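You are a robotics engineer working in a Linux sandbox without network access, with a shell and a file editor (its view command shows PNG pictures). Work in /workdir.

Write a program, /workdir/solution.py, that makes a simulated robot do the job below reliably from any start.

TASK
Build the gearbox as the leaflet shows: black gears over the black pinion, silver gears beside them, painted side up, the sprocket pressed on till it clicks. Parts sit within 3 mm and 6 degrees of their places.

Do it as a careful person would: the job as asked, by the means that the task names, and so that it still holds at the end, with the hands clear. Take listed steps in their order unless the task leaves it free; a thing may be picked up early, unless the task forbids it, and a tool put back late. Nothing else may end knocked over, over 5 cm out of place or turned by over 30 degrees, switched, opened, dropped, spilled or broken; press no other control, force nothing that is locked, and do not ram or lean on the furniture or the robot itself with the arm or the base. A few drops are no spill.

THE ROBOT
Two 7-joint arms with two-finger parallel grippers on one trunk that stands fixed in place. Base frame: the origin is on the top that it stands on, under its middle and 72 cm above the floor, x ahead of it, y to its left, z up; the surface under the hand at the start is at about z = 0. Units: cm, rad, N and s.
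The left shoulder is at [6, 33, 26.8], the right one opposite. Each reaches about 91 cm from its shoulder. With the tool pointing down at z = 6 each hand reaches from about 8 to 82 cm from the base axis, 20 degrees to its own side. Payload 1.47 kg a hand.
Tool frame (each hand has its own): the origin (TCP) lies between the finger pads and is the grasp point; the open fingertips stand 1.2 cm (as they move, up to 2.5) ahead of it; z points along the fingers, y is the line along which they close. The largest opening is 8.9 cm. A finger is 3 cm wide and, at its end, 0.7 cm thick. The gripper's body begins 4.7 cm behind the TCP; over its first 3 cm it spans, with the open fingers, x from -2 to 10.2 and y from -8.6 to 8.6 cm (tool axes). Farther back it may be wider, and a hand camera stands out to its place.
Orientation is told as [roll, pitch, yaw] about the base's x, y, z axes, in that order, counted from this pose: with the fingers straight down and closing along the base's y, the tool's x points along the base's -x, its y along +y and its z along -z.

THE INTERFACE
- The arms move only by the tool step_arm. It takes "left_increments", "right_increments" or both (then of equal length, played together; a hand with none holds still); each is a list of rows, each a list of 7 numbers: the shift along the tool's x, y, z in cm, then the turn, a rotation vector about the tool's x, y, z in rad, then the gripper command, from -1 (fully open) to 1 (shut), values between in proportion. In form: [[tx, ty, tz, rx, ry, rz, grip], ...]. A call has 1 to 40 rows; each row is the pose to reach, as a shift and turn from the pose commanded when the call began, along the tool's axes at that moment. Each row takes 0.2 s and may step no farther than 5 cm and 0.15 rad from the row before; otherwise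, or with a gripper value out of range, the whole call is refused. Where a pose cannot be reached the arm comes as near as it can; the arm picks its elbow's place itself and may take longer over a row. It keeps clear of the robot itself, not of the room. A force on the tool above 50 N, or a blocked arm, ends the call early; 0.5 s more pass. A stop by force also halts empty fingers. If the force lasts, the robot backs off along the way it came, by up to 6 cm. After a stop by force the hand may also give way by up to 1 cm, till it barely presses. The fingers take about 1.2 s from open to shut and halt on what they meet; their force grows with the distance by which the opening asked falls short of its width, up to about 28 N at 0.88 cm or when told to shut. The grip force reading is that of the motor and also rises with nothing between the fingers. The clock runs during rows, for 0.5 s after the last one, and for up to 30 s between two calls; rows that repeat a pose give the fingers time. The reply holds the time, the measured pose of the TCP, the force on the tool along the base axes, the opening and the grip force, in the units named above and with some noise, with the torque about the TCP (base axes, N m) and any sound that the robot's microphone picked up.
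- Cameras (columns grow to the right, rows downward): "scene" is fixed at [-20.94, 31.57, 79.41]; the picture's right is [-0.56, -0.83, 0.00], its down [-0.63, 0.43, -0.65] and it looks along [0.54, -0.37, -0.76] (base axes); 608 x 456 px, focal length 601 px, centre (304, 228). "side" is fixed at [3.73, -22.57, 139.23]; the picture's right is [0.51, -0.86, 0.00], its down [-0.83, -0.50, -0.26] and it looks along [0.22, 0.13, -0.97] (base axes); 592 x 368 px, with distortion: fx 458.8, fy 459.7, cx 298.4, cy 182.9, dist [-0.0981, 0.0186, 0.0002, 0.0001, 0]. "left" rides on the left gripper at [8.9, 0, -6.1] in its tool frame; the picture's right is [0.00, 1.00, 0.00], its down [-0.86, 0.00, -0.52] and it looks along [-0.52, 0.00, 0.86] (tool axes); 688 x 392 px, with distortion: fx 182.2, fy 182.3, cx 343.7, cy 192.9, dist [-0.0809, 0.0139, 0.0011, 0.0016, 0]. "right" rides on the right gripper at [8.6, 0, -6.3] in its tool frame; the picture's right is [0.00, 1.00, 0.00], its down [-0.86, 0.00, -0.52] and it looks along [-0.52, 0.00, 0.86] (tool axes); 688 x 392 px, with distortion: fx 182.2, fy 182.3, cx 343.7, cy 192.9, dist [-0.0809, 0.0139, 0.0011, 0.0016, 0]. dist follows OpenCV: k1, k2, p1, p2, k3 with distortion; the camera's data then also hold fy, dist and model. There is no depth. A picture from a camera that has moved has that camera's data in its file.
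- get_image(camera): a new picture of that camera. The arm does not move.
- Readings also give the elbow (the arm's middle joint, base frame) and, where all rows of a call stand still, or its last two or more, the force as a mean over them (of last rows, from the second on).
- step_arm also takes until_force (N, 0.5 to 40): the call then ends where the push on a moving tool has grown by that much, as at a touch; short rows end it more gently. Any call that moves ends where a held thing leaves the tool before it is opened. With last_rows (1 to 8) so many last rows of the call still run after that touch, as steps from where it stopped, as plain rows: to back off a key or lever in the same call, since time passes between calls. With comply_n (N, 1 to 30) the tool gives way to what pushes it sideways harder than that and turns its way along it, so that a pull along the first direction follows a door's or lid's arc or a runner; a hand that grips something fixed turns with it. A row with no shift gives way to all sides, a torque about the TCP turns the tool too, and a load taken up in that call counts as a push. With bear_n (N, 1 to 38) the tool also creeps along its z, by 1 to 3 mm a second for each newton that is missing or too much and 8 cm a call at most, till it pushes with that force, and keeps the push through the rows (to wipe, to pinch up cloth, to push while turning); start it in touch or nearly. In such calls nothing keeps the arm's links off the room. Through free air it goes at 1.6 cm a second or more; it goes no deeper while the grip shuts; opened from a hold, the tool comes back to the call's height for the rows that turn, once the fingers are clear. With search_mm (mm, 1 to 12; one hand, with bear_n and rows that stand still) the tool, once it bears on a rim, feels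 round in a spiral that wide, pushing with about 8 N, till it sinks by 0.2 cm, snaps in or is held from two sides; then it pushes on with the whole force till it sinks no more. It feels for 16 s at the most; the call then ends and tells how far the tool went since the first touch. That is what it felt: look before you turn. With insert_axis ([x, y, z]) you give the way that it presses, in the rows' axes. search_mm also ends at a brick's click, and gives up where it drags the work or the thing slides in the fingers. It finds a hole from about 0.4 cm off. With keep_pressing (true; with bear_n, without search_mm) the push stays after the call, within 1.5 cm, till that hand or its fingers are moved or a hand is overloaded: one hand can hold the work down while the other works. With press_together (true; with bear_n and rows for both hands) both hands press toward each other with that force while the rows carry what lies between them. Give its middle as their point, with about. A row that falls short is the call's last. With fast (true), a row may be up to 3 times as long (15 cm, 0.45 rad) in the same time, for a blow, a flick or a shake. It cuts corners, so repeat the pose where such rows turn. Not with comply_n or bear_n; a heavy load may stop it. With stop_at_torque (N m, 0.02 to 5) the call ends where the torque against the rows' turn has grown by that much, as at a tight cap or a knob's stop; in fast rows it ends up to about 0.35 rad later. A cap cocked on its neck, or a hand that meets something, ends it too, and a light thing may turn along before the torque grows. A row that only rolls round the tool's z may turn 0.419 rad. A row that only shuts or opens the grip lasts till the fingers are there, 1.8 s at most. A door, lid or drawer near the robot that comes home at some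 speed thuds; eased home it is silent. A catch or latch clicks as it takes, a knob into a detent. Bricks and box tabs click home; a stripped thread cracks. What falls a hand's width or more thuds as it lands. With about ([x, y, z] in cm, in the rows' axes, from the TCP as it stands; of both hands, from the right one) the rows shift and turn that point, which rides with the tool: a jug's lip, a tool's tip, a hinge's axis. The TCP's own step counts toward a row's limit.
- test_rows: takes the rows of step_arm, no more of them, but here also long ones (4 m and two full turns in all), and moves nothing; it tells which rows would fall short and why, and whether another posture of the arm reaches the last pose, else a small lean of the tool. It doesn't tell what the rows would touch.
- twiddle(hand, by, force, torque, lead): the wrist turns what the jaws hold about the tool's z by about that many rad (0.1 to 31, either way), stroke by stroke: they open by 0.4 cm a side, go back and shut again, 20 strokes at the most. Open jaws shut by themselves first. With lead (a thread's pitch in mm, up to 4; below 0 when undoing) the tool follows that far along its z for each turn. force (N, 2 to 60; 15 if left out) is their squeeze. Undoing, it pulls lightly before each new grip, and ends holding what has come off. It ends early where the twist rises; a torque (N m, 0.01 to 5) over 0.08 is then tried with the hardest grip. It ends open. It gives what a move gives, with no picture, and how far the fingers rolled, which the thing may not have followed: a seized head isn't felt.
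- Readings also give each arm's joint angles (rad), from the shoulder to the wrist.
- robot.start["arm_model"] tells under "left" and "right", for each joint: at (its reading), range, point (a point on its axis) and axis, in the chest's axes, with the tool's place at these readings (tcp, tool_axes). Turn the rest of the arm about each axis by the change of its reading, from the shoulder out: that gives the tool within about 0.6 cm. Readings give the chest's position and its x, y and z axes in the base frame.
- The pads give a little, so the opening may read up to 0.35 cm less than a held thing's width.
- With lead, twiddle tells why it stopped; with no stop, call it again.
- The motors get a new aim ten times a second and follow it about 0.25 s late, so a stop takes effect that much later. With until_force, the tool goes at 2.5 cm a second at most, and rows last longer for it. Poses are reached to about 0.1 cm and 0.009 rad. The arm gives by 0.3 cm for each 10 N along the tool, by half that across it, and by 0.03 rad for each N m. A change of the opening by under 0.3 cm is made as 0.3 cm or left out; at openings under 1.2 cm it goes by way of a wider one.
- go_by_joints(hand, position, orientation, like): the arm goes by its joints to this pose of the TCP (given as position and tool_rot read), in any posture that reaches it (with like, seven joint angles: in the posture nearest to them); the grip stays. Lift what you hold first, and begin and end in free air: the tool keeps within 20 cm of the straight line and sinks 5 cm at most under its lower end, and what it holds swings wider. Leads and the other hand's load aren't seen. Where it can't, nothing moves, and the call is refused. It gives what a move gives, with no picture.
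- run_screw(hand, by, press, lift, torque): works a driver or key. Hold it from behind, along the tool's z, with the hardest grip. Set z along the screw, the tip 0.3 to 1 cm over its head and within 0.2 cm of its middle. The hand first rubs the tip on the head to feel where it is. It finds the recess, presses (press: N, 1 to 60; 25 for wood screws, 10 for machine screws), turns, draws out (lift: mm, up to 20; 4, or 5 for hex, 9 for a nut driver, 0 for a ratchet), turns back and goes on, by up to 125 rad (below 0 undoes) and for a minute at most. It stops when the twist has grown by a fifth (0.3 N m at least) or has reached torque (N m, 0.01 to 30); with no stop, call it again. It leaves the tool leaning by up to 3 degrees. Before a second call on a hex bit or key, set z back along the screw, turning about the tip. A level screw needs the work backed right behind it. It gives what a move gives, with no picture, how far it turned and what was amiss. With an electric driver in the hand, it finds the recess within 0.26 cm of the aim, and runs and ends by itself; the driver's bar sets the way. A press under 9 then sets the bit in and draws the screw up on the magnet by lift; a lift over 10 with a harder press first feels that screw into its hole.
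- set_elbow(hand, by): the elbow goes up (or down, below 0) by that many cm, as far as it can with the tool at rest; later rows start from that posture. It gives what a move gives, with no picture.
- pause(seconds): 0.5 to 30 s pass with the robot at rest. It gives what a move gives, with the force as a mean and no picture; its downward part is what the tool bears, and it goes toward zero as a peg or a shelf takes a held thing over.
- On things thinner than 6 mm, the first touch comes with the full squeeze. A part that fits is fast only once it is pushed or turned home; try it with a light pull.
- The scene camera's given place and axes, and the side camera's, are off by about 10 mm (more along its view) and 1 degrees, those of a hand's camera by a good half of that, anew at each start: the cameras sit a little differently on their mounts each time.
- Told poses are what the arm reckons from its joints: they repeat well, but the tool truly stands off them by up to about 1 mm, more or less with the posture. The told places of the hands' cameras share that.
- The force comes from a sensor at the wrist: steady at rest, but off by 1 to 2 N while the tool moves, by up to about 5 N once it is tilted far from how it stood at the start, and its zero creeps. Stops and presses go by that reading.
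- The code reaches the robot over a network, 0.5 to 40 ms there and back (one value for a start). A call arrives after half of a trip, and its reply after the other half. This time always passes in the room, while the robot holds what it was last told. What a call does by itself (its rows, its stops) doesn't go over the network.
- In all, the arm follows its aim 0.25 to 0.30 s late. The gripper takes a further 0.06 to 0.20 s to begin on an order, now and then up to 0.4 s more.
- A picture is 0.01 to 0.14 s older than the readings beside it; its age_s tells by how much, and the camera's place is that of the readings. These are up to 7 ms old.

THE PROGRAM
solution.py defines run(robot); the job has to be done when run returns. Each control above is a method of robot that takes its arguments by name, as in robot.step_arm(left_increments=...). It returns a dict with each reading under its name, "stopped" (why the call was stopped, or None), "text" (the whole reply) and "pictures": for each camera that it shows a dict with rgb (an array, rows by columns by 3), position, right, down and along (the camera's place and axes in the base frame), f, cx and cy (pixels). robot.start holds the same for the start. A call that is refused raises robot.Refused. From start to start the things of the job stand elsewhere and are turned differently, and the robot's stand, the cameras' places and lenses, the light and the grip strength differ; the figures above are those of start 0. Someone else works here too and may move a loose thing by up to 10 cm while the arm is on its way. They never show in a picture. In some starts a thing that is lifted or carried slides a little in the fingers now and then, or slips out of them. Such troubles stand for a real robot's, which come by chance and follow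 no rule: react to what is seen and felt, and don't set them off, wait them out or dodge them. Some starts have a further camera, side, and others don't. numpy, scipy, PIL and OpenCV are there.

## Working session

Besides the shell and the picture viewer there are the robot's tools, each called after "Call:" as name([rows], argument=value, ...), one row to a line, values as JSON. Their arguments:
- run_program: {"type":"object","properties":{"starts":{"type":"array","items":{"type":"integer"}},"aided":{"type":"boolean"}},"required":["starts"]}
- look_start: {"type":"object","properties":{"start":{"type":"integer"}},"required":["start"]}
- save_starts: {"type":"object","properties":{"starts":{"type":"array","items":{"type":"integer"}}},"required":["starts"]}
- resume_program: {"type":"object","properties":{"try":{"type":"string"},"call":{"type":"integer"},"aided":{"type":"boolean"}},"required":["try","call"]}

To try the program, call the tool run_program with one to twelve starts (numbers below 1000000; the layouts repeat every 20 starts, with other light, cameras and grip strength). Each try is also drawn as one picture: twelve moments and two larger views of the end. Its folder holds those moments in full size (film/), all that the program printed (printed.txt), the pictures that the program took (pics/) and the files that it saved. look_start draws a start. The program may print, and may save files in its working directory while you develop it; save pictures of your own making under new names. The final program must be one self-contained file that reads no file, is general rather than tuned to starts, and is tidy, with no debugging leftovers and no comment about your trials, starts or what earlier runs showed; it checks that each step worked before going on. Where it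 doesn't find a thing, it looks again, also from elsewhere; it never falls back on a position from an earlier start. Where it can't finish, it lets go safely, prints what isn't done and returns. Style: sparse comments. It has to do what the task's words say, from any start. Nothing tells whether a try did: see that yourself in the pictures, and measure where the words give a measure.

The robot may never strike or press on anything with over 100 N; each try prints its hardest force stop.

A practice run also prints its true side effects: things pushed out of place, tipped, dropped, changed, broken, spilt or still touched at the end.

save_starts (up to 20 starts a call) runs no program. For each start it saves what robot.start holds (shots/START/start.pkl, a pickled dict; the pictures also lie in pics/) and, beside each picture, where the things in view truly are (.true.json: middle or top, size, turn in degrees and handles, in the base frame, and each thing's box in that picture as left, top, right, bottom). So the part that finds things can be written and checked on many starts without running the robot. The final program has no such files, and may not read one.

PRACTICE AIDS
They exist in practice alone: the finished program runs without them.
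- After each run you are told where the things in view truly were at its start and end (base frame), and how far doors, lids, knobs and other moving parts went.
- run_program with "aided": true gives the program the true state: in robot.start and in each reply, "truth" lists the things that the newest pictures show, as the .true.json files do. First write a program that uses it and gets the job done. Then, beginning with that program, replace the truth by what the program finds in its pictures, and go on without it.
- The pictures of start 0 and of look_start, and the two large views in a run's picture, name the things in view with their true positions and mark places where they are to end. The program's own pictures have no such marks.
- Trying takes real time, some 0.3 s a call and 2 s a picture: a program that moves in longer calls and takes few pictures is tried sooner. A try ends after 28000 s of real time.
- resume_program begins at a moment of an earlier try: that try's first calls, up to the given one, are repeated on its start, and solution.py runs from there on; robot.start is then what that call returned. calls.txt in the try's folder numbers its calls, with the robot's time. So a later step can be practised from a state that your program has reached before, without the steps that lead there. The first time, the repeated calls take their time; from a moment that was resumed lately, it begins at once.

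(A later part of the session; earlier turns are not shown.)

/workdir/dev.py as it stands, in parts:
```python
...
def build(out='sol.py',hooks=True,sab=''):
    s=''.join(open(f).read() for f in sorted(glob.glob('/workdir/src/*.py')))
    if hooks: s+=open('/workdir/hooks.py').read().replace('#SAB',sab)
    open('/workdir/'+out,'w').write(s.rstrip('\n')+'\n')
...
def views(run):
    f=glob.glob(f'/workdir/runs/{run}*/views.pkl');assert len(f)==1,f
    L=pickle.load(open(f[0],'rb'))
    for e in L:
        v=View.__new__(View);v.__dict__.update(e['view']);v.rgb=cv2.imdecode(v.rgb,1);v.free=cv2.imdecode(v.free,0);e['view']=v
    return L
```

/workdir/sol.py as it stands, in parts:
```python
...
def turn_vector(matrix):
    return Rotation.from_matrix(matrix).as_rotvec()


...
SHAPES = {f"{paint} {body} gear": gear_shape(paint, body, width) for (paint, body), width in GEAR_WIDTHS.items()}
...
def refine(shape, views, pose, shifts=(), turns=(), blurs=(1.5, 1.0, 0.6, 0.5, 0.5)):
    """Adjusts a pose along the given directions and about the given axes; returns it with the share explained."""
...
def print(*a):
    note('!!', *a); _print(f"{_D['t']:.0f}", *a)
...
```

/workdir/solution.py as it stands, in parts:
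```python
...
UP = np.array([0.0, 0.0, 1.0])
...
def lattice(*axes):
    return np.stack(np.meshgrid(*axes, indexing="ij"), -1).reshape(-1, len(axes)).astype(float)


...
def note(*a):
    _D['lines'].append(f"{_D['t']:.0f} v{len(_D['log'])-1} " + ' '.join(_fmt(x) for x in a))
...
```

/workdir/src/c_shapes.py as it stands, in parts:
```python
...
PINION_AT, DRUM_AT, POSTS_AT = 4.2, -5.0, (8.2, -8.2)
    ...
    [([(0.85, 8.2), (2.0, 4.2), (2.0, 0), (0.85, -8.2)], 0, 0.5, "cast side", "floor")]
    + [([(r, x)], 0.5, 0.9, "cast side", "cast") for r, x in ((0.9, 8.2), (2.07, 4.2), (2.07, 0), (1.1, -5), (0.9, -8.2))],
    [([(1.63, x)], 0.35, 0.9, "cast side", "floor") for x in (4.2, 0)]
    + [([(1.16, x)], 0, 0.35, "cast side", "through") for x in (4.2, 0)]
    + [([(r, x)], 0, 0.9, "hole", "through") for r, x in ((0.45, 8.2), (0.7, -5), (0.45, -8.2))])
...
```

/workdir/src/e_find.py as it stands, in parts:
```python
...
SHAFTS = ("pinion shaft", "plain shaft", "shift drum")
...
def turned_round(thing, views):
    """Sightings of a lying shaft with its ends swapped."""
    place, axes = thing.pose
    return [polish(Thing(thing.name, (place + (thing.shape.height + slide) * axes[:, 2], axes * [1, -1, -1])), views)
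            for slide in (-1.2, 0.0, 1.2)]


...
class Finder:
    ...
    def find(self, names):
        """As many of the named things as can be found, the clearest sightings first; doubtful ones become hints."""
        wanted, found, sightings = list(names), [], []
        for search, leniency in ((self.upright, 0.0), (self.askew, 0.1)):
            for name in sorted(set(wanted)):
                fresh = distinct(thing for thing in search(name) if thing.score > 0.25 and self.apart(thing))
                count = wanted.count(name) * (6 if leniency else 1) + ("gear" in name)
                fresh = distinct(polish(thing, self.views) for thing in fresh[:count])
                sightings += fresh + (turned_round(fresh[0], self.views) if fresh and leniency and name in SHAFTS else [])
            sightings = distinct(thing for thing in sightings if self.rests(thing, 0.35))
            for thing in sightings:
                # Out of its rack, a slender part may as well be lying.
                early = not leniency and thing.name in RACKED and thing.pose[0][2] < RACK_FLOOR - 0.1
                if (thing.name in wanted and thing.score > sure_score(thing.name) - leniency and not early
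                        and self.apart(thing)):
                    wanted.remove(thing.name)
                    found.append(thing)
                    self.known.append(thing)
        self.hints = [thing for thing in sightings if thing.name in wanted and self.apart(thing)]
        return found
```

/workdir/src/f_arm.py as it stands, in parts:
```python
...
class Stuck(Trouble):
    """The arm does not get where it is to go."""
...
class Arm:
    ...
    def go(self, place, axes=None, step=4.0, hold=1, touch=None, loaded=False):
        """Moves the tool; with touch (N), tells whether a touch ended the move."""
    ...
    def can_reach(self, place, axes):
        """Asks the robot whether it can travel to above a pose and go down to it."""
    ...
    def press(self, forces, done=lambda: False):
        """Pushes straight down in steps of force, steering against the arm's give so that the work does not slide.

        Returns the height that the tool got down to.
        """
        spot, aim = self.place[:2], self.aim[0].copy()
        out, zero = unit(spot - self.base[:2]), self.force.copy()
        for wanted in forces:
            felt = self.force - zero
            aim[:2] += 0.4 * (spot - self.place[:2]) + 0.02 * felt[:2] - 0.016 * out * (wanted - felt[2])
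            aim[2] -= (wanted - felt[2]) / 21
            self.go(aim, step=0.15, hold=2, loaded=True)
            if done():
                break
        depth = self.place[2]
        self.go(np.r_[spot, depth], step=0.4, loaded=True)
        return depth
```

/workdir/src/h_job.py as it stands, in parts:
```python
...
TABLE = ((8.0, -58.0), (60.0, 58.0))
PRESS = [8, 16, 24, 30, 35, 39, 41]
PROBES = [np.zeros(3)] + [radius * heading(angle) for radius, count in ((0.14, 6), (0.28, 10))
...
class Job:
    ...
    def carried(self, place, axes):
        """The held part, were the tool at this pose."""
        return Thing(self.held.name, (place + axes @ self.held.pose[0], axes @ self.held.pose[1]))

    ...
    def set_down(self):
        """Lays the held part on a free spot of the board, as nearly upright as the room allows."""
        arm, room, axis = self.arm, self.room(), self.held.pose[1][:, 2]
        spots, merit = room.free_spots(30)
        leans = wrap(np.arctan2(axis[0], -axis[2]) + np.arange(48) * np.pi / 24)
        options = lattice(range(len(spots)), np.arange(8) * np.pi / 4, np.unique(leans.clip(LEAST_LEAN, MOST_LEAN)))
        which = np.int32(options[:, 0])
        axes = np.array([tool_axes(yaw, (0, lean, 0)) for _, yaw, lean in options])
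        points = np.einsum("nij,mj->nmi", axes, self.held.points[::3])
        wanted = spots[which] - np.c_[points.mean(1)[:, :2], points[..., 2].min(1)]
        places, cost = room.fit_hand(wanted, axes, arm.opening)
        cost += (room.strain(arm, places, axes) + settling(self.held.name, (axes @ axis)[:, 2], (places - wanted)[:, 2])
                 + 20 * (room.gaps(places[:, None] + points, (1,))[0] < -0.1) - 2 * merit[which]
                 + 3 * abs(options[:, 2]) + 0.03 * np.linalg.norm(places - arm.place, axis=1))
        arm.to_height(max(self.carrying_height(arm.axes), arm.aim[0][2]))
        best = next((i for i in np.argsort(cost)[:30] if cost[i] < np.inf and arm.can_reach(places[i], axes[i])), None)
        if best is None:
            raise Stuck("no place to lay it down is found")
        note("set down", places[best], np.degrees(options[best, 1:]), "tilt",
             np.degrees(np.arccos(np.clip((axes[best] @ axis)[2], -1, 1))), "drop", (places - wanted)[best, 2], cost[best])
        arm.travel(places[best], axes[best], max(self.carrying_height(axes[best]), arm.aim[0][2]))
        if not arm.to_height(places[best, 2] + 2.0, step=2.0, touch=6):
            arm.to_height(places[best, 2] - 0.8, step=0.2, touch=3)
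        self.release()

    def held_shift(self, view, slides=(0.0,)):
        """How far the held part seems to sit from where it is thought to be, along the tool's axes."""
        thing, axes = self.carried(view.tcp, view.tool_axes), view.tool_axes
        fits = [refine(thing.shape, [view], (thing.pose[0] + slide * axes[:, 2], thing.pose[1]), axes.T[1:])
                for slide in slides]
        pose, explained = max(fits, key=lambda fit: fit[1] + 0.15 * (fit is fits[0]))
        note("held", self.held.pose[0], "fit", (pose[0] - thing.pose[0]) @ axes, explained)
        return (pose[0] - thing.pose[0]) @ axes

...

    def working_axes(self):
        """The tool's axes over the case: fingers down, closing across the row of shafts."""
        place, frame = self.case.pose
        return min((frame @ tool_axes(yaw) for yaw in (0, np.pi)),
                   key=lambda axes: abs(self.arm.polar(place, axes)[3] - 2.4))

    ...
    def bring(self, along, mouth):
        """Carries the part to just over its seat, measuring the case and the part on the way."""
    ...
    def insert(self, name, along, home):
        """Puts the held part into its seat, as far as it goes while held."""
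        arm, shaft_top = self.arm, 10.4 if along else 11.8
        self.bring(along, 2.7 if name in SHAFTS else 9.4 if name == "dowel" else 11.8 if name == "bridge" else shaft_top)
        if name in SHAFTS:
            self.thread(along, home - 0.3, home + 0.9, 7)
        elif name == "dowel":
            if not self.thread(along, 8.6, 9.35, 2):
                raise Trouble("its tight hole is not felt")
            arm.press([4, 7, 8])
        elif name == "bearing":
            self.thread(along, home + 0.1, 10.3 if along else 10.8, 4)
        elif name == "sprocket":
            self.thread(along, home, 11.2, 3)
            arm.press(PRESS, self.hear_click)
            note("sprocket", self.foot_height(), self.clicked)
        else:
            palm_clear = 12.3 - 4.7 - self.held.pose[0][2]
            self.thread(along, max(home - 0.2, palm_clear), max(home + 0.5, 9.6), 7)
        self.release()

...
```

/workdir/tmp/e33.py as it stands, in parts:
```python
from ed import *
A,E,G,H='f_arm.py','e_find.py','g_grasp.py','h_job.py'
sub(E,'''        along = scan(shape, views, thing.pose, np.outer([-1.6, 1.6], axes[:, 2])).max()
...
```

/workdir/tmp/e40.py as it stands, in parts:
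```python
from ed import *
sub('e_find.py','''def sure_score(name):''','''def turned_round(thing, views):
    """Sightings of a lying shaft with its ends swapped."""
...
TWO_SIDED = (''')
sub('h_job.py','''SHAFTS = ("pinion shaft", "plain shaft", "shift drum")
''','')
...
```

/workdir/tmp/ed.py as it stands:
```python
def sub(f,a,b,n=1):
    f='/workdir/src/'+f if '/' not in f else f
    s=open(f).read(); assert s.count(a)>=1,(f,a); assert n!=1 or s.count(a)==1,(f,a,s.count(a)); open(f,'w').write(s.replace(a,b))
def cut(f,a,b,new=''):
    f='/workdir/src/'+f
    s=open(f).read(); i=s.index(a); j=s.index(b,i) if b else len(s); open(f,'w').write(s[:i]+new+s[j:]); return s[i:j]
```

```bash
cd /workdir && cat > tmp/t15.py <<'EOF'
from dev import *
for f in sorted(glob.glob('/workdir/runs/02[5679]*/views.pkl')):
    run=f.split('/')[-2]
    try: L=views(run)
    except Exception: continue
    for i,e in enumerate(L):
        if e['by'] not in('pick','bring') or not e['held'] or e['held'][0]!='bridge': continue
        v=e['view']; name,(p,A)=e['held']; ax=v.tool_axes
        pose=(v.tcp+ax@p, ax@A); sh=SHAPES[name]
        fits=[refine(sh,[v],(pose[0]+s*ax[:,0],pose[1]),ax.T,[ax[:,2]]) for s in (0,-0.5,0.5)]
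        q,ex=max(fits,key=lambda fit:fit[1]+0.1*(fit is fits[0]))
        print(run,i,e['by'],(q[0]-pose[0])@ax,np.degrees(turn_vector(q[1]@pose[1].T))[2].round(2),round(ex,2),round(fits[0][1],2))
EOF
timeout 570 ./py tmp/t15.py
```

```text
027_start62 80 pick [-0.06  0.07 -0.15] -0.14 0.56 0.56
027_start62 81 bring [-0.09  0.07 -0.12] -0.12 0.34 0.34
027_start64 138 pick [-0.07  0.08  0.03] -0.02 0.63 0.63
027_start64 139 bring [-0.08  0.08  0.07] -0.04 0.39 0.39
027_start71 85 pick [ 0.05 -0.13 -0.07] -0.2 0.55 0.55
027_start71 86 bring [ 0.02 -0.13 -0.05] -0.11 0.32 0.32
027_start74 85 pick [-0.07  0.07 -0.12] -0.23 0.56 0.56
027_start74 86 bring [-0.11  0.07 -0.08] -0.17 0.32 0.32
027_start79 90 pick [-0.07  0.   -0.12] -0.35 0.55 0.55
027_start79 95 pick [-0.03  0.01 -0.13] -0.2 0.55 0.55
027_start79 123 pick [-0.13  0.03 -0.04] -0.05 0.58 0.58
027_start79 128 pick [-0.06  0.07  0.24] 0.33 0.63 0.63
027_start79 129 bring [-0.06  0.08  0.31] 0.38 0.36 0.36
029_start44 100 pick [-0.04  0.08 -0.02] -0.1 0.62 0.62
029_start44 101 bring [-0.05  0.08  0.02] -0.06 0.37 0.37
029_start58 95 pick [ 0.07  0.11 -0.04] 0.09 0.6 0.6
029_start58 100 pick [ 0.08  0.12 -0.05] 0.18 0.61 0.61
029_start58 105 pick [-0.5   0.12 -0.21] -0.28 0.5 0.29
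029_start58 106 bring [-0.56  0.11 -0.2 ] -0.35 0.39 0.14
029_start58 130 pick [-0.02 -0.02  0.03] -0.12 0.64 0.64
029_start58 131 bring [-0.08  0.01  0.05] -0.09 0.38 0.38
```

```bash
cd /workdir && cat > tmp/e41.py <<'EOF'
from ed import *
cut('h_job.py','    def held_shift(','    def working_axes(','''    def held_shift(self, view, most_slide=0.0):
        """How far the held part seems to sit from where it is thought to be, along the tool's axes."""
        thing, axes = self.carried(view.tcp, view.tool_axes), view.tool_axes
        # The bridge's tapered sides can drive it lengthwise through the fingers.
        lengthwise, directions = ([0, -0.5, 0.5], axes.T) if thing.name == "bridge" else ([0], axes.T[1:])
        fits = [refine(thing.shape, [view], (thing.pose[0] + axes @ start, thing.pose[1]), directions)
                for start in lattice(lengthwise, [0], np.arange(0, most_slide + 0.1, 0.4))]
        pose, _ = max(fits, key=lambda fit: fit[1] + 0.15 * (fit is fits[0]))
        note("held", self.held.pose[0], "fit", (pose[0] - thing.pose[0]) @ axes, _)
        return (pose[0] - thing.pose[0]) @ axes

    def measure_held(self, view):
        """Corrects the held part's place by a picture: between the fingers, and where it has slid."""
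        x, y, z = self.held_shift(view, 3.2 if self.held.name in SHAFTS else 0.0) - self.bias * UP
        self.held.pose = self.held.pose[0] + [x * (abs(x) > 0.25), y, z * (z > 0.18)], self.held.pose[1]

''')
sub('f_arm.py','''            aim[:2] += 0.4 * (spot - self.place[:2]) + 0.02 * felt[:2] - 0.016 * out * (wanted - felt[2])
            aim[2] -= (wanted - felt[2]) / 21
            self.go(aim, step=0.15, hold=2, loaded=True)
''','''            lack = min(wanted - felt[2], 11)
            aim[:2] += 0.4 * (spot - self.place[:2]) + 0.02 * felt[:2] - 0.016 * out * lack
            aim[2] -= lack / 21
            self.go(aim, step=0.15, hold=2, loaded=True)
            note("press", wanted, self.force - zero, self.place[2] - aim[2], self.place[2], self.opening)
''')
sub('h_job.py','PRESS = [8, 16, 24, 30, 35, 39, 41]','PRESS = [8, 16, 24, 30, 35, 39, 41, 41]')
sub('h_job.py','''        best = next((i for i in np.argsort(cost)[:30] if cost[i] < np.inf and arm.can_reach(places[i], axes[i])), None)
        if best is None:
            raise Stuck("no place to lay it down is found")
''','''        for _ in range(30):
            best = cost.argmin()
            if cost[best] < np.inf and arm.can_reach(places[best], axes[best]):
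                break
            cost += 1.5 * (options[:, 1] == options[best, 1]) * (np.linalg.norm(places - places[best], axis=1) < 8)
            cost[best] = np.inf
        else:
            raise Stuck("no place to lay it down is found")
''')
sub('e_find.py','''                sightings += fresh + (turned_round(fresh[0], self.views) if fresh and leniency and name in SHAFTS else [])
''','''                sightings += fresh
                if fresh and leniency and name in SHAFTS:
                    sightings += turned_round(fresh[0], self.views)
''')
sub('c_shapes.py','''    + [([(r, x)], 0.5, 0.9, "cast side", "cast") for r, x in ((0.9, 8.2), (2.07, 4.2), (2.07, 0), (1.1, -5), (0.9, -8.2))],
''','''    + [([(r, x)], 0.5, 0.9, "cast side", "cast")
       for r, x in ((0.9, 8.2), (2.07, 4.2), (2.07, 0), (1.1, -5), (0.9, -8.2))],
''')
sub('h_job.py','''        arm, shaft_top = self.arm, 10.4 if along else 11.8
        self.bring(along, 2.7 if name in SHAFTS else 9.4 if name == "dowel" else 11.8 if name == "bridge" else shaft_top)
''','''        arm, shaft_top = self.arm, 10.4 if along == PINION_AT else 11.8
        self.bring(along, 2.7 if name in SHAFTS else 9.4 if name == "dowel" else shaft_top)
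''')
EOF
PYTHONPATH=tmp:$PYTHONPATH ./py tmp/e41.py && ./py -c "from dev import *; build('solution.py')" && ./py -m pyflakes solution.py 2>&1 | head; grep -n "note(\"held\"" -B8 -A8 src/h_job.py | head -40
```

```text
python3.13: No module named pyflakes
261-    def held_shift(self, view, most_slide=0.0):
262-        """How far the held part seems to sit from where it is thought to be, along the tool's axes."""
263-        thing, axes = self.carried(view.tcp, view.tool_axes), view.tool_axes
264-        # The bridge's tapered sides can drive it lengthwise through the fingers.
265-        lengthwise, directions = ([0, -0.5, 0.5], axes.T) if thing.name == "bridge" else ([0], axes.T[1:])
266-        fits = [refine(thing.shape, [view], (thing.pose[0] + axes @ start, thing.pose[1]), directions)
267-                for start in lattice(lengthwise, [0], np.arange(0, most_slide + 0.1, 0.4))]
268-        pose, _ = max(fits, key=lambda fit: fit[1] + 0.15 * (fit is fits[0]))
269:        note("held", self.held.pose[0], "fit", (pose[0] - thing.pose[0]) @ axes, _)
270-        return (pose[0] - thing.pose[0]) @ axes
271-
272-    def measure_held(self, view):
273-        """Corrects the held part's place by a picture: between the fingers, and where it has slid."""
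274-        x, y, z = self.held_shift(view, 3.2 if self.held.name in SHAFTS else 0.0) - self.bias * UP
275-        self.held.pose = self.held.pose[0] + [x * (abs(x) > 0.25), y, z * (z > 0.18)], self.held.pose[1]
276-
277-    def working_axes(self):
```

Call:
run_program(starts=[40,42,47,48,50,51,53,54,55,56,99,61], aided=true)

```text
start 40: the program ran to its end; ended at 886 s after 530 calls; force stops 0; side effects: none; picture: runs/030_start40/film.png
truly, at the start (base frame, cm): pinion shaft middle [44.0, 0.0, 6.6], turned -90.0 degrees; plain shaft middle [44.0, -6.0, 7.3], turned -90.0 degrees; red ringed silver gear middle [16.5, 20.1, 0.7], turned -167.0 degrees; yellow ringed silver gear middle [33.5, 10.5, 2.2], turned -90.0 degrees; yellow ringed black gear middle [27.6, 13.0, 2.2], turned 110.0 degrees; blue ringed silver gear middle [36.4, 18.4, 2.2], turned 47.0 degrees; blue ringed black gear middle [33.6, -34.7, 2.2], turned -85.0 degrees; green ringed silver gear middle [36.5, -24.2, 2.2], turned 25.0 degrees; green ringed black gear middle [45.4, 16.5, 2.2], turned -76.0 degrees; bronze spacer middle [50.2, 23.3, 1.9], turned -117.0 degrees; dowel pin middle [24.0, -22.8, 3.0], turned -90.0 degrees; ball bearing middle [49.1, -28.0, 2.0], turned 12.0 degrees; bronze spacer middle [18.6, 11.6, 0.4], turned 45.0 degrees; dowel pin middle [24.0, -27.0, 3.0], turned -90.0 degrees; ball bearing middle [20.3, -25.6, 1.4], turned 82.0 degrees; shift drum middle [44.0, -12.5, 6.8], turned -90.0 degrees
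truly, at the end (base frame, cm): pinion shaft middle [28.5, -2.8, 7.2], turned -90.0 degrees; plain shaft middle [28.5, -7.0, 7.9], turned -76.0 degrees; red ringed silver gear middle [28.5, -7.0, 5.2], turned 97.0 degrees; yellow ringed silver gear middle [28.5, -7.0, 6.6], turned -104.0 degrees; yellow ringed black gear middle [28.5, -2.8, 6.6], turned 57.0 degrees; blue ringed silver gear middle [28.5, -7.0, 8.0], turned 32.0 degrees; blue ringed black gear middle [28.5, -2.8, 8.0], turned -40.0 degrees; green ringed silver gear middle [28.5, -7.0, 9.4], turned 129.0 degrees; green ringed black gear middle [28.5, -2.8, 9.4], turned -76.0 degrees; bronze spacer middle [28.5, -7.0, 10.5], turned -57.0 degrees; ball bearing middle [28.5, -2.8, 11.7], turned -33.0 degrees; bronze spacer middle [28.5, -2.8, 10.5], turned -49.0 degrees; dowel pin middle [28.5, -15.2, 11.0], turned -60.0 degrees; ball bearing middle [28.5, -7.0, 11.7], turned -117.0 degrees; shift drum middle [28.5, -12.0, 7.4], turned -90.0 degrees; bearing plate middle [28.5, -7.0, 11.4], turned -90.0 degrees
built 18 sim 886.1 real 1979 calls 530 views 101

start 42: the program ran to its end; ended at 948 s after 560 calls; force stops 0; side effects: none; picture: runs/030_start42/film.png
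truly, at the start (base frame, cm): pinion shaft middle [44.0, 5.0, 6.6], turned -90.0 degrees; plain shaft middle [44.0, -1.0, 7.3], turned -90.0 degrees; red ringed silver gear middle [25.5, 24.2, 2.2], turned -65.0 degrees; yellow ringed silver gear middle [36.1, 17.2, 2.2], turned -67.0 degrees; yellow ringed black gear middle [21.3, 17.2, 2.2], turned 113.0 degrees; blue ringed silver gear middle [33.5, 27.1, 2.2], turned 31.0 degrees; blue ringed black gear middle [32.5, -25.6, 2.2], turned -90.0 degrees; green ringed silver gear middle [29.4, -17.6, 2.2], turned -45.0 degrees; green ringed black gear middle [51.9, 21.7, 2.2], turned -116.0 degrees; bronze spacer middle [43.1, 23.5, 1.9], turned -13.0 degrees; dowel pin middle [24.0, -17.8, 3.0], turned -90.0 degrees; ball bearing middle [23.5, -37.3, 2.0], turned 97.0 degrees; bronze spacer middle [51.6, 10.9, 1.9], turned 165.0 degrees; dowel pin middle [24.0, -22.0, 3.0], turned -90.0 degrees; ball bearing middle [19.9, -31.3, 1.2], turned -81.0 degrees; shift drum middle [44.0, -7.5, 6.8], turned -90.0 degrees
truly, at the end (base frame, cm): pinion shaft middle [28.5, 2.2, 7.2], turned -90.0 degrees; plain shaft middle [28.5, -2.0, 7.9], turned -90.0 degrees; red ringed silver gear middle [28.5, -2.0, 5.2], turned -99.0 degrees; yellow ringed silver gear middle [28.5, -2.0, 6.6], turned -81.0 degrees; yellow ringed black gear middle [28.5, 2.2, 6.6], turned 78.0 degrees; blue ringed silver gear middle [28.4, -2.0, 8.0], turned 1.0 degrees; blue ringed black gear middle [28.4, 2.2, 8.0], turned -57.0 degrees; green ringed silver gear middle [28.4, -2.0, 9.4], turned -46.0 degrees; green ringed black gear middle [28.4, 2.2, 9.4], turned -56.0 degrees; bronze spacer middle [28.4, 2.2, 10.5], turned -44.0 degrees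; dowel pin middle [28.5, 6.2, 11.0], turned -60.0 degrees; ball bearing middle [28.4, 2.2, 11.7], turned 171.0 degrees; bronze spacer middle [28.4, -2.0, 10.5], turned -137.0 degrees; dowel pin middle [28.5, -10.2, 11.0], turned -59.0 degrees; ball bearing middle [28.5, -2.0, 11.7], turned 40.0 degrees; shift drum middle [28.5, -7.0, 7.4], turned -90.0 degrees
built 18 sim 947.9 real 2195 calls 560 views 105

start 47: the program ran to its end; ended at 986 s after 574 calls; force stops 0; side effects: none; picture: runs/030_start47/film.png
truly, at the start (base frame, cm): pinion shaft middle [44.0, 15.0, 6.6], turned -90.0 degrees; plain shaft middle [44.0, 9.0, 7.3], turned -90.0 degrees; red ringed silver gear middle [16.4, 42.9, 0.7], turned -38.0 degrees; yellow ringed silver gear middle [35.0, 29.9, 2.2], turned -87.0 degrees; yellow ringed black gear middle [24.7, 25.0, 2.2], turned -90.0 degrees; blue ringed silver gear middle [34.1, 37.7, 2.2], turned 56.0 degrees; blue ringed black gear middle [28.4, -17.1, 2.2], turned -89.0 degrees; green ringed silver gear middle [29.6, -8.2, 2.2], turned -36.0 degrees; green ringed black gear middle [42.3, 32.8, 2.2], turned -54.0 degrees; bronze spacer middle [39.7, 15.3, 1.9], turned -59.0 degrees; dowel pin middle [24.0, -7.8, 3.0], turned -90.0 degrees; ball bearing middle [40.7, -3.2, 2.0], turned -149.0 degrees; bronze spacer middle [50.2, 31.8, 1.9], turned -103.0 degrees; dowel pin middle [24.0, -12.0, 3.0], turned -90.0 degrees; ball bearing middle [20.2, -24.7, 1.4], turned -77.0 degrees; shift drum middle [44.0, 2.5, 6.8], turned -90.0 degrees
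truly, at the end (base frame, cm): pinion shaft middle [28.5, 12.2, 7.2], turned -90.0 degrees; plain shaft middle [28.5, 8.0, 7.9], turned -79.0 degrees; red ringed silver gear middle [28.5, 8.0, 5.2], turned -165.0 degrees; yellow ringed silver gear middle [28.5, 8.0, 6.6], turned -85.0 degrees; yellow ringed black gear middle [28.5, 12.2, 6.6], turned -101.0 degrees; blue ringed silver gear middle [28.5, 8.0, 8.0], turned -11.0 degrees; blue ringed black gear middle [28.5, 12.2, 8.0], turned -89.0 degrees; green ringed silver gear middle [28.5, 7.9, 9.4], turned -36.0 degrees; green ringed black gear middle [28.6, 12.2, 9.4], turned -101.0 degrees; bronze spacer middle [28.5, 8.0, 10.5], turned -149.0 degrees; dowel pin middle [28.6, 16.2, 11.0], turned -75.0 degrees; ball bearing middle [28.5, 12.2, 11.7], turned -149.0 degrees; bronze spacer middle [28.5, 12.2, 10.5], turned -104.0 degrees; dowel pin middle [28.5, -0.2, 11.0], turned -76.0 degrees; ball bearing middle [28.5, 8.0, 11.7], turned -167.0 degrees; shift drum middle [28.5, 3.0, 7.4], turned -104.0 degrees
322 yellow silver gear: it is no longer where it was
built 18 sim 985.7 real 2077 calls 574 views 109

start 48: the program ran to its end; ended at 978 s after 570 calls; force stops 0; side effects: none; picture: runs/030_start48/film.png
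truly, at the start (base frame, cm): pinion shaft middle [39.0, 10.0, 6.6], turned -90.0 degrees; plain shaft middle [39.0, 4.0, 7.3], turned -90.0 degrees; red ringed silver gear middle [20.3, 27.0, 2.2], turned -149.0 degrees; yellow ringed silver gear middle [28.5, 20.5, 2.2], turned -90.0 degrees; yellow ringed black gear middle [11.5, 21.6, 0.7], turned 129.0 degrees; blue ringed silver gear middle [33.6, 34.4, 2.2], turned -3.0 degrees; blue ringed black gear middle [29.8, -21.2, 2.2], turned 147.0 degrees; green ringed silver gear middle [28.9, -12.7, 2.2], turned -145.0 degrees; green ringed black gear middle [40.8, 25.2, 2.2], turned 169.0 degrees; bronze spacer middle [41.8, 32.8, 1.9], turned 24.0 degrees; dowel pin middle [19.0, -12.8, 3.0], turned -90.0 degrees; ball bearing middle [15.3, -23.4, 1.4], turned 123.0 degrees; bronze spacer middle [49.6, 16.9, 0.4], turned -164.0 degrees; dowel pin middle [19.0, -17.0, 3.0], turned -90.0 degrees; ball bearing middle [33.9, -6.4, 2.0], turned -99.0 degrees; shift drum middle [39.0, -2.5, 6.8], turned -90.0 degrees
truly, at the end (base frame, cm): pinion shaft middle [23.5, 7.2, 7.2], turned -90.0 degrees; plain shaft middle [23.5, 3.0, 7.9], turned -95.0 degrees; red ringed silver gear middle [23.6, 3.0, 5.2], turned -93.0 degrees; yellow ringed silver gear middle [23.5, 3.0, 6.6], turned -104.0 degrees; yellow ringed black gear middle [23.5, 7.2, 6.6], turned 144.0 degrees; blue ringed silver gear middle [23.6, 3.0, 8.0], turned -48.0 degrees; blue ringed black gear middle [23.5, 7.2, 8.0], turned 162.0 degrees; green ringed silver gear middle [23.5, 2.9, 9.4], turned -160.0 degrees; green ringed black gear middle [23.5, 7.2, 9.4], turned 139.0 degrees; bronze spacer middle [23.5, 7.2, 10.5], turned -6.0 degrees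; ball bearing middle [23.5, 3.0, 11.7], turned 9.0 degrees; bronze spacer middle [23.5, 3.0, 10.5], turned 105.0 degrees; dowel pin middle [23.5, -5.2, 11.0], turned -55.0 degrees; ball bearing middle [23.6, 7.2, 11.7], turned 171.0 degrees; shift drum middle [23.5, -2.0, 7.4], turned -90.0 degrees; bearing plate middle [23.5, 3.0, 11.4], turned -90.0 degrees
168 red silver gear: the right arm was stopped: stopped in row 9 (left hand): the arm was blocked (arm near the other arm); the commanded pose is now the measured one
built 18 sim 978.0 real 2143 calls 570 views 108

start 50: the program ran to its end; ended at 1015 s after 600 calls; force stops 0; side effects: none; picture: runs/030_start50/film.png
truly, at the start (base frame, cm): pinion shaft middle [44.0, -5.0, 6.6], turned -90.0 degrees; plain shaft middle [44.0, -11.0, 7.3], turned -90.0 degrees; red ringed silver gear middle [15.2, 17.8, 0.7], turned 80.0 degrees; yellow ringed silver gear middle [31.2, 7.8, 2.2], turned 47.0 degrees; yellow ringed black gear middle [15.5, 9.5, 0.7], turned -45.0 degrees; blue ringed silver gear middle [32.6, 18.6, 2.2], turned 119.0 degrees; blue ringed black gear middle [30.2, -36.2, 2.2], turned 129.0 degrees; green ringed silver gear middle [33.8, -29.6, 2.2], turned 135.0 degrees; green ringed black gear middle [42.7, 11.0, 2.2], turned -90.0 degrees; bronze spacer middle [41.8, 16.5, 1.9], turned 5.0 degrees; dowel pin middle [24.0, -27.8, 3.0], turned -90.0 degrees; ball bearing middle [24.2, -35.7, 2.0], turned 71.0 degrees; bronze spacer middle [50.9, -3.1, 1.9], turned 139.0 degrees; dowel pin middle [24.0, -32.0, 3.0], turned -90.0 degrees; ball bearing middle [20.2, -29.3, 1.4], turned 91.0 degrees; shift drum middle [44.0, -17.5, 6.8], turned -90.0 degrees
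truly, at the end (base frame, cm): pinion shaft middle [28.5, -7.8, 7.2], turned -75.0 degrees; plain shaft middle [28.5, -12.0, 7.9], turned -79.0 degrees; red ringed silver gear middle [28.6, -12.0, 5.2], turned 22.0 degrees; yellow ringed silver gear middle [28.5, -12.0, 6.6], turned 16.0 degrees; yellow ringed black gear middle [28.6, -7.8, 6.6], turned -33.0 degrees; blue ringed silver gear middle [28.6, -12.0, 8.0], turned 104.0 degrees; blue ringed black gear middle [28.5, -7.9, 8.0], turned -156.0 degrees; green ringed silver gear middle [28.6, -12.0, 9.4], turned 149.0 degrees; green ringed black gear middle [28.6, -7.8, 9.4], turned -105.0 degrees; bronze spacer middle [28.5, -7.8, 10.5], turned 4.0 degrees; dowel pin middle [28.5, -3.8, 11.0], turned -59.0 degrees; ball bearing middle [28.5, -7.9, 11.7], turned 71.0 degrees; bronze spacer middle [28.6, -12.1, 10.5], turned -161.0 degrees; dowel pin middle [28.5, -20.2, 11.0], turned -59.0 degrees; ball bearing middle [28.5, -12.0, 11.7], turned -173.0 degrees; shift drum middle [28.5, -17.0, 7.4], turned -90.0 degrees
172 red silver gear: it is no longer where it was
built 18 sim 1014.9 real 2040 calls 600 views 114

start 51: the program ran to its end; ended at 1071 s after 641 calls; force stops 0; side effects: none; picture: runs/030_start51/film.png
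truly, at the start (base frame, cm): pinion shaft middle [44.0, 10.0, 6.6], turned -90.0 degrees; plain shaft middle [44.0, 4.0, 7.3], turned -90.0 degrees; red ringed silver gear middle [19.6, 33.5, 1.7], turned 165.0 degrees; yellow ringed silver gear middle [33.5, 20.5, 2.2], turned -90.0 degrees; yellow ringed black gear middle [22.6, 18.2, 2.2], turned -81.0 degrees; blue ringed silver gear middle [36.0, 30.4, 2.2], turned 158.0 degrees; blue ringed black gear middle [28.2, -19.8, 2.2], turned -120.0 degrees; green ringed silver gear middle [36.3, -15.3, 2.2], turned -8.0 degrees; green ringed black gear middle [42.7, 26.0, 2.2], turned -90.0 degrees; bronze spacer middle [48.3, 15.0, 1.9], turned -140.0 degrees; dowel pin middle [24.0, -12.8, 3.0], turned -90.0 degrees; ball bearing middle [18.5, -22.4, 0.5], turned 67.0 degrees; bronze spacer middle [26.0, 29.3, 1.9], turned -32.0 degrees; dowel pin middle [24.0, -17.0, 3.0], turned -90.0 degrees; ball bearing middle [44.2, -7.7, 2.0], turned 109.0 degrees; shift drum middle [44.0, -2.5, 6.8], turned -90.0 degrees
truly, at the end (base frame, cm): pinion shaft middle [28.6, 7.2, 7.2], turned -91.0 degrees; plain shaft middle [28.6, 3.0, 7.9], turned -83.0 degrees; red ringed silver gear middle [28.6, 3.0, 5.2], turned 79.0 degrees; yellow ringed silver gear middle [28.6, 3.0, 6.6], turned -101.0 degrees; yellow ringed black gear middle [28.6, 7.2, 6.6], turned -108.0 degrees; blue ringed silver gear middle [28.6, 3.0, 8.0], turned 113.0 degrees; blue ringed black gear middle [28.6, 7.2, 8.0], turned -180.0 degrees; green ringed silver gear middle [28.6, 3.0, 9.4], turned 81.0 degrees; green ringed black gear middle [28.6, 7.2, 9.4], turned -120.0 degrees; bronze spacer middle [28.6, 7.2, 10.5], turned -124.0 degrees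; dowel pin middle [28.6, 11.2, 11.0], turned -75.0 degrees; ball bearing middle [28.6, 3.0, 11.7], turned -23.0 degrees; bronze spacer middle [28.6, 3.0, 10.5], turned -76.0 degrees; dowel pin middle [28.6, -5.1, 11.0], turned -59.0 degrees; ball bearing middle [28.6, 7.2, 11.7], turned 110.0 degrees; shift drum middle [28.6, -2.0, 7.4], turned -93.0 degrees
316 yellow silver gear: it slipped out of the fingers
563 spacer: it is no longer where it was
964 sprocket: it slipped out of the fingers
built 18 sim 1070.7 real 2320 calls 641 views 119

start 53: the program ran to its end; ended at 1097 s after 644 calls; force stops 0; side effects: none; picture: runs/030_start53/film.png
truly, at the start (base frame, cm): pinion shaft middle [44.0, 5.0, 6.6], turned -90.0 degrees; plain shaft middle [44.0, -1.0, 7.3], turned -90.0 degrees; red ringed silver gear middle [18.7, 28.8, 1.5], turned 79.0 degrees; yellow ringed silver gear middle [28.4, 16.7, 2.2], turned -149.0 degrees; yellow ringed black gear middle [16.4, 13.9, 0.7], turned 16.0 degrees; blue ringed silver gear middle [31.6, 27.8, 2.2], turned 17.0 degrees; blue ringed black gear middle [32.5, -25.6, 2.2], turned -90.0 degrees; green ringed silver gear middle [33.4, -17.6, 2.2], turned -146.0 degrees; green ringed black gear middle [40.5, 21.9, 2.2], turned -93.0 degrees; bronze spacer middle [44.7, 15.4, 1.9], turned 123.0 degrees; dowel pin middle [24.0, -17.8, 3.0], turned -90.0 degrees; ball bearing middle [20.5, -28.3, 1.6], turned -23.0 degrees; bronze spacer middle [47.8, 27.1, 1.9], turned -100.0 degrees; dowel pin middle [24.0, -22.0, 3.0], turned -90.0 degrees; ball bearing middle [22.3, -35.3, 2.0], turned -36.0 degrees; shift drum middle [44.0, -7.5, 6.8], turned -90.0 degrees
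truly, at the end (base frame, cm): pinion shaft middle [28.6, 2.2, 7.2], turned -91.0 degrees; plain shaft middle [28.6, -2.0, 7.9], turned -79.0 degrees; red ringed silver gear middle [28.6, -2.0, 5.2], turned -22.0 degrees; yellow ringed silver gear middle [28.6, -2.0, 6.6], turned -166.0 degrees; yellow ringed black gear middle [28.6, 2.2, 6.6], turned 12.0 degrees; blue ringed silver gear middle [28.6, -2.0, 8.0], turned -13.0 degrees; blue ringed black gear middle [28.6, 2.2, 8.0], turned -58.0 degrees; green ringed silver gear middle [28.6, -2.0, 9.4], turned -165.0 degrees; green ringed black gear middle [28.6, 2.2, 9.4], turned -106.0 degrees; bronze spacer middle [28.6, 2.2, 10.5], turned 99.0 degrees; dowel pin middle [28.6, 6.2, 11.0], turned -61.0 degrees; ball bearing middle [28.6, -2.0, 11.7], turned 123.0 degrees; bronze spacer middle [28.6, -2.0, 10.5], turned -115.0 degrees; dowel pin middle [28.6, -10.2, 11.0], turned -61.0 degrees; ball bearing middle [28.6, 2.2, 11.7], turned 34.0 degrees; shift drum middle [28.6, -7.0, 7.4], turned -89.0 degrees
439 green black gear: it slipped out of the fingers
795 bearing: it is no longer where it was
845 bearing: it slipped out of the fingers
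built 18 sim 1096.9 real 2286 calls 644 views 119

start 54: the program ran to its end; ended at 1099 s after 695 calls; force stops 0; side effects: none; picture: runs/030_start54/film.png
truly, at the start (base frame, cm): pinion shaft middle [44.0, 5.0, 6.6], turned -90.0 degrees; plain shaft middle [44.0, -1.0, 7.3], turned -90.0 degrees; red ringed silver gear middle [27.4, 27.3, 2.2], turned 114.0 degrees; yellow ringed silver gear middle [35.6, 16.3, 2.2], turned -7.0 degrees; yellow ringed black gear middle [18.4, 8.8, 0.7], turned -6.0 degrees; blue ringed silver gear middle [34.5, 24.5, 2.2], turned -90.0 degrees; blue ringed black gear middle [29.1, -25.0, 2.2], turned -88.0 degrees; green ringed silver gear middle [28.9, -17.9, 2.2], turned 62.0 degrees; green ringed black gear middle [42.7, 23.5, 2.2], turned -22.0 degrees; bronze spacer middle [53.0, -2.4, 1.1], turned -90.0 degrees; dowel pin middle [24.0, -17.8, 3.0], turned -90.0 degrees; ball bearing middle [20.3, -27.4, 1.4], turned 16.0 degrees; bronze spacer middle [42.0, 31.9, 1.9], turned 89.0 degrees; dowel pin middle [24.0, -22.0, 3.0], turned -90.0 degrees; ball bearing middle [39.8, -12.7, 2.0], turned -6.0 degrees; shift drum middle [44.0, -7.5, 6.8], turned -90.0 degrees
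truly, at the end (base frame, cm): pinion shaft middle [28.6, 2.2, 7.2], turned -89.0 degrees; plain shaft middle [28.6, -2.0, 7.9], turned -87.0 degrees; red ringed silver gear middle [28.5, -2.0, 5.2], turned 83.0 degrees; yellow ringed silver gear middle [28.5, -2.0, 6.6], turned -31.0 degrees; yellow ringed black gear middle [28.5, 2.2, 6.6], turned -102.0 degrees; blue ringed silver gear middle [28.6, -2.0, 8.0], turned -120.0 degrees; blue ringed black gear middle [28.6, 2.2, 8.0], turned -133.0 degrees; green ringed silver gear middle [28.6, -2.0, 9.4], turned 2.0 degrees; green ringed black gear middle [28.6, 2.2, 9.4], turned -52.0 degrees; bronze spacer middle [28.6, -2.0, 10.5], turned 152.0 degrees; ball bearing middle [28.6, -2.0, 11.7], turned 146.0 degrees; bronze spacer middle [28.6, 2.2, 10.5], turned 60.0 degrees; dowel pin middle [28.6, -10.2, 11.0], turned -60.0 degrees; ball bearing middle [28.6, 2.2, 11.7], turned -19.0 degrees; shift drum middle [28.6, -7.0, 7.4], turned -90.0 degrees; bearing plate middle [28.6, -2.0, 11.4], turned -90.0 degrees
987 sprocket: it does not go into its seat
1035 sprocket: it slipped out of the fingers
built 18 sim 1098.9 real 2491 calls 695 views 116

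start 55: the program ran to its end; ended at 1901 s after 1001 calls; force stops 0; side effects: none; picture: runs/030_start55/film.png
truly, at the start (base frame, cm): pinion shaft middle [44.0, -5.0, 6.6], turned -90.0 degrees; plain shaft middle [44.0, -11.0, 7.3], turned -90.0 degrees; red ringed silver gear middle [18.0, 22.8, 0.7], turned -56.0 degrees; yellow ringed silver gear middle [33.5, 5.5, 2.2], turned -90.0 degrees; yellow ringed black gear middle [14.8, -1.5, 0.7], turned 72.0 degrees; blue ringed silver gear middle [26.6, 7.5, 2.2], turned -115.0 degrees; blue ringed black gear middle [35.4, -34.1, 2.2], turned -32.0 degrees; green ringed silver gear middle [30.4, -27.7, 2.2], turned 95.0 degrees; green ringed black gear middle [42.7, 11.0, 2.2], turned -90.0 degrees; bronze spacer middle [52.8, -3.4, 1.1], turned 88.0 degrees; dowel pin middle [24.0, -27.8, 3.0], turned -90.0 degrees; ball bearing middle [50.1, -22.9, 2.0], turned -141.0 degrees; bronze spacer middle [15.1, 14.7, 0.4], turned -145.0 degrees; dowel pin middle [24.0, -32.0, 3.0], turned -90.0 degrees; ball bearing middle [21.0, -47.7, 1.5], turned -1.0 degrees; shift drum middle [44.0, -17.5, 6.8], turned -90.0 degrees
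truly, at the end (base frame, cm): pinion shaft middle [28.5, -7.8, 7.2], turned -75.0 degrees; plain shaft middle [28.5, -12.0, 7.9], turned -78.0 degrees; red ringed silver gear middle [28.5, -12.0, 5.2], turned 31.0 degrees; yellow ringed silver gear middle [28.5, -12.0, 6.6], turned -103.0 degrees; yellow ringed black gear middle [28.5, -7.8, 6.6], turned 42.0 degrees; blue ringed silver gear middle [28.6, -12.0, 8.0], turned -130.0 degrees; blue ringed black gear middle [28.5, -7.8, 8.0], turned 29.0 degrees; green ringed silver gear middle [28.5, -11.9, 9.4], turned -85.0 degrees; green ringed black gear middle [28.6, -7.8, 9.4], turned -90.0 degrees; bronze spacer middle [28.5, -12.0, 10.5], turned -163.0 degrees; dowel pin middle [12.2, -27.2, 0.4], turned -11.0 degrees; ball bearing middle [50.1, -22.9, 2.0], turned -141.0 degrees; bronze spacer middle [28.5, -7.8, 10.5], turned -175.0 degrees; dowel pin middle [24.0, -32.0, 3.0], turned -90.0 degrees; ball bearing middle [21.0, -47.7, 1.5], turned -1.0 degrees; shift drum middle [44.0, -17.5, 6.8], turned -90.0 degrees
552 dowel: it slipped out of the fingers
706 dowel: it is not found
856 dowel: it is not found
990 dowel: it is not found
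1139 dowel: it is not found
1294 dowel: it is not found
1450 dowel: it is not found
1586 dowel: it is not found
1736 dowel: it is not found
1890 dowel: it is not found
1901 Stopped: the dowel could not be fitted. Not done: dowel, dowel, shift drum, bridge, bearing, bearing, sprocket
CRASH RuntimeError('cap')
built 11 sim 1900.9 real 3008 calls 1001 views 348

start 56: the program ran to its end; ended at 1124 s after 697 calls; force stops 0; side effects: none; picture: runs/030_start56/film.png
truly, at the start (base frame, cm): pinion shaft middle [44.0, 5.0, 6.6], turned -90.0 degrees; plain shaft middle [44.0, -1.0, 7.3], turned -90.0 degrees; red ringed silver gear middle [25.0, 23.3, 2.2], turned 117.0 degrees; yellow ringed silver gear middle [33.5, 15.5, 2.2], turned -90.0 degrees; yellow ringed black gear middle [20.2, 14.6, 1.6], turned 161.0 degrees; blue ringed silver gear middle [34.2, 22.4, 2.2], turned 46.0 degrees; blue ringed black gear middle [36.7, -24.2, 2.2], turned -79.0 degrees; green ringed silver gear middle [29.2, -21.8, 2.2], turned -104.0 degrees; green ringed black gear middle [50.4, 19.3, 2.2], turned 121.0 degrees; bronze spacer middle [41.4, 24.4, 1.9], turned -111.0 degrees; dowel pin middle [24.0, -17.8, 3.0], turned -90.0 degrees; ball bearing middle [23.0, -29.4, 2.0], turned 112.0 degrees; bronze spacer middle [45.4, 10.4, 1.9], turned 54.0 degrees; dowel pin middle [24.0, -22.0, 3.0], turned -90.0 degrees; ball bearing middle [23.3, -40.5, 0.5], turned -149.0 degrees; shift drum middle [44.0, -7.5, 6.8], turned -90.0 degrees
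truly, at the end (base frame, cm): pinion shaft middle [28.5, 2.2, 7.2], turned -89.0 degrees; plain shaft middle [28.5, -2.0, 7.9], turned -89.0 degrees; red ringed silver gear middle [28.5, -2.0, 5.2], turned 83.0 degrees; yellow ringed silver gear middle [28.5, -2.1, 6.6], turned -68.0 degrees; yellow ringed black gear middle [28.5, 2.2, 6.6], turned 49.0 degrees; blue ringed silver gear middle [28.5, -2.1, 8.0], turned 15.0 degrees; blue ringed black gear middle [28.5, 2.2, 8.0], turned -4.0 degrees; green ringed silver gear middle [28.5, -2.0, 9.4], turned -14.0 degrees; green ringed black gear middle [28.5, 2.2, 9.4], turned -179.0 degrees; dowel pin middle [28.5, 6.2, 11.0], turned -75.0 degrees; ball bearing middle [28.5, 2.2, 11.7], turned 142.0 degrees; dowel pin middle [28.5, -10.2, 11.0], turned -59.0 degrees; ball bearing middle [28.5, -2.0, 11.7], turned -134.0 degrees; shift drum middle [28.5, -7.0, 7.4], turned -90.0 degrees; bearing plate middle [28.5, -2.0, 11.4], turned -90.0 degrees; drive sprocket middle [28.5, -2.0, 12.7], turned 137.0 degrees
312 yellow silver gear: it slipped out of the fingers
1004 sprocket: it does not go into its seat
built 18 sim 1124.2 real 2487 calls 697 views 116

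start 99: the program ran to its end; ended at 998 s after 585 calls; force stops 0; side effects: none; picture: runs/030_start99/film.png
truly, at the start (base frame, cm): pinion shaft middle [44.0, 0.0, 6.6], turned -90.0 degrees; plain shaft middle [44.0, -6.0, 7.3], turned -90.0 degrees; red ringed silver gear middle [15.5, 25.7, 0.7], turned -74.0 degrees; yellow ringed silver gear middle [27.1, 9.6, 2.2], turned 100.0 degrees; yellow ringed black gear middle [14.8, 11.6, 0.7], turned -76.0 degrees; blue ringed silver gear middle [26.8, 16.0, 2.2], turned 86.0 degrees; blue ringed black gear middle [35.2, -31.9, 2.2], turned 70.0 degrees; green ringed silver gear middle [30.2, -25.2, 2.2], turned 72.0 degrees; green ringed black gear middle [44.0, 20.3, 2.2], turned 101.0 degrees; bronze spacer middle [47.1, 8.3, 1.9], turned -100.0 degrees; dowel pin middle [24.0, -22.8, 3.0], turned -90.0 degrees; ball bearing middle [21.9, -31.2, 2.0], turned 59.0 degrees; bronze spacer middle [51.2, -3.7, 1.9], turned 114.0 degrees; dowel pin middle [24.0, -27.0, 3.0], turned -90.0 degrees; ball bearing middle [23.8, -39.9, 2.0], turned -36.0 degrees; shift drum middle [44.0, -12.5, 6.8], turned -90.0 degrees
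truly, at the end (base frame, cm): pinion shaft middle [28.5, -2.8, 7.2], turned -91.0 degrees; plain shaft middle [28.5, -7.0, 7.9], turned -76.0 degrees; red ringed silver gear middle [28.5, -7.0, 5.2], turned -168.0 degrees; yellow ringed silver gear middle [28.5, -7.0, 6.6], turned 101.0 degrees; yellow ringed black gear middle [28.5, -2.8, 6.6], turned -135.0 degrees; blue ringed silver gear middle [28.5, -7.0, 8.0], turned 86.0 degrees; blue ringed black gear middle [28.5, -2.9, 8.0], turned 116.0 degrees; green ringed silver gear middle [28.6, -7.0, 9.4], turned 131.0 degrees; green ringed black gear middle [28.5, -2.8, 9.4], turned 72.0 degrees; bronze spacer middle [28.5, -2.8, 10.5], turned -115.0 degrees; dowel pin middle [28.5, 1.2, 11.0], turned -59.0 degrees; ball bearing middle [28.5, -2.8, 11.7], turned 90.0 degrees; bronze spacer middle [28.5, -7.0, 10.5], turned 54.0 degrees; dowel pin middle [28.5, -15.2, 11.0], turned -58.0 degrees; ball bearing middle [28.5, -7.0, 11.7], turned 53.0 degrees; shift drum middle [28.5, -12.0, 7.4], turned -90.0 degrees
196 red silver gear: it slipped out of the fingers
378 blue silver gear: it slipped out of the fingers
971 sprocket: it slipped out of the fingers
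built 18 sim 997.6 real 2062 calls 585 views 110

start 61: the program ran to its end; ended at 887 s after 541 calls; force stops 0; side effects: none; picture: runs/030_start61/film.png
truly, at the start (base frame, cm): pinion shaft middle [44.0, 5.0, 6.6], turned -90.0 degrees; plain shaft middle [44.0, -1.0, 7.3], turned -90.0 degrees; red ringed silver gear middle [22.7, 21.0, 2.2], turned 2.0 degrees; yellow ringed silver gear middle [33.5, 15.5, 2.2], turned -90.0 degrees; yellow ringed black gear middle [24.7, 15.0, 2.2], turned -90.0 degrees; blue ringed silver gear middle [37.0, 28.1, 2.2], turned -25.0 degrees; blue ringed black gear middle [32.5, -25.6, 2.2], turned -90.0 degrees; green ringed silver gear middle [41.0, -12.6, 2.2], turned -101.0 degrees; green ringed black gear middle [48.5, 17.5, 2.2], turned 21.0 degrees; bronze spacer middle [16.8, 21.4, 0.4], turned -28.0 degrees; dowel pin middle [24.0, -17.8, 3.0], turned -90.0 degrees; ball bearing middle [23.2, -37.3, 2.0], turned 118.0 degrees; bronze spacer middle [47.9, 11.2, 1.9], turned -90.0 degrees; dowel pin middle [24.0, -22.0, 3.0], turned -90.0 degrees; ball bearing middle [50.7, -21.6, 2.0], turned -10.0 degrees; shift drum middle [44.0, -7.5, 6.8], turned -90.0 degrees
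truly, at the end (base frame, cm): pinion shaft middle [28.5, 2.2, 7.2], turned -90.0 degrees; plain shaft middle [28.5, -2.0, 7.9], turned -92.0 degrees; red ringed silver gear middle [28.5, -2.1, 5.2], turned -34.0 degrees; yellow ringed silver gear middle [28.5, -2.0, 6.6], turned -106.0 degrees; yellow ringed black gear middle [28.5, 2.2, 6.6], turned -124.0 degrees; blue ringed silver gear middle [28.5, -2.0, 8.0], turned -70.0 degrees; blue ringed black gear middle [28.5, 2.2, 8.0], turned -60.0 degrees; green ringed silver gear middle [28.5, -2.0, 9.4], turned -86.0 degrees; green ringed black gear middle [28.6, 2.2, 9.4], turned 66.0 degrees; bronze spacer middle [28.5, -2.0, 10.5], turned 45.0 degrees; dowel pin middle [28.5, 6.2, 11.0], turned -60.0 degrees; ball bearing middle [28.5, -2.0, 11.7], turned -152.0 degrees; bronze spacer middle [28.5, 2.2, 10.5], turned -74.0 degrees; dowel pin middle [28.5, -10.2, 11.0], turned -60.0 degrees; ball bearing middle [28.5, 2.2, 11.7], turned -71.0 degrees; shift drum middle [28.5, -7.0, 7.4], turned -90.0 degrees
204 yellow black gear: it is no longer where it was
built 18 sim 887.2 real 1921 calls 541 views 104
```

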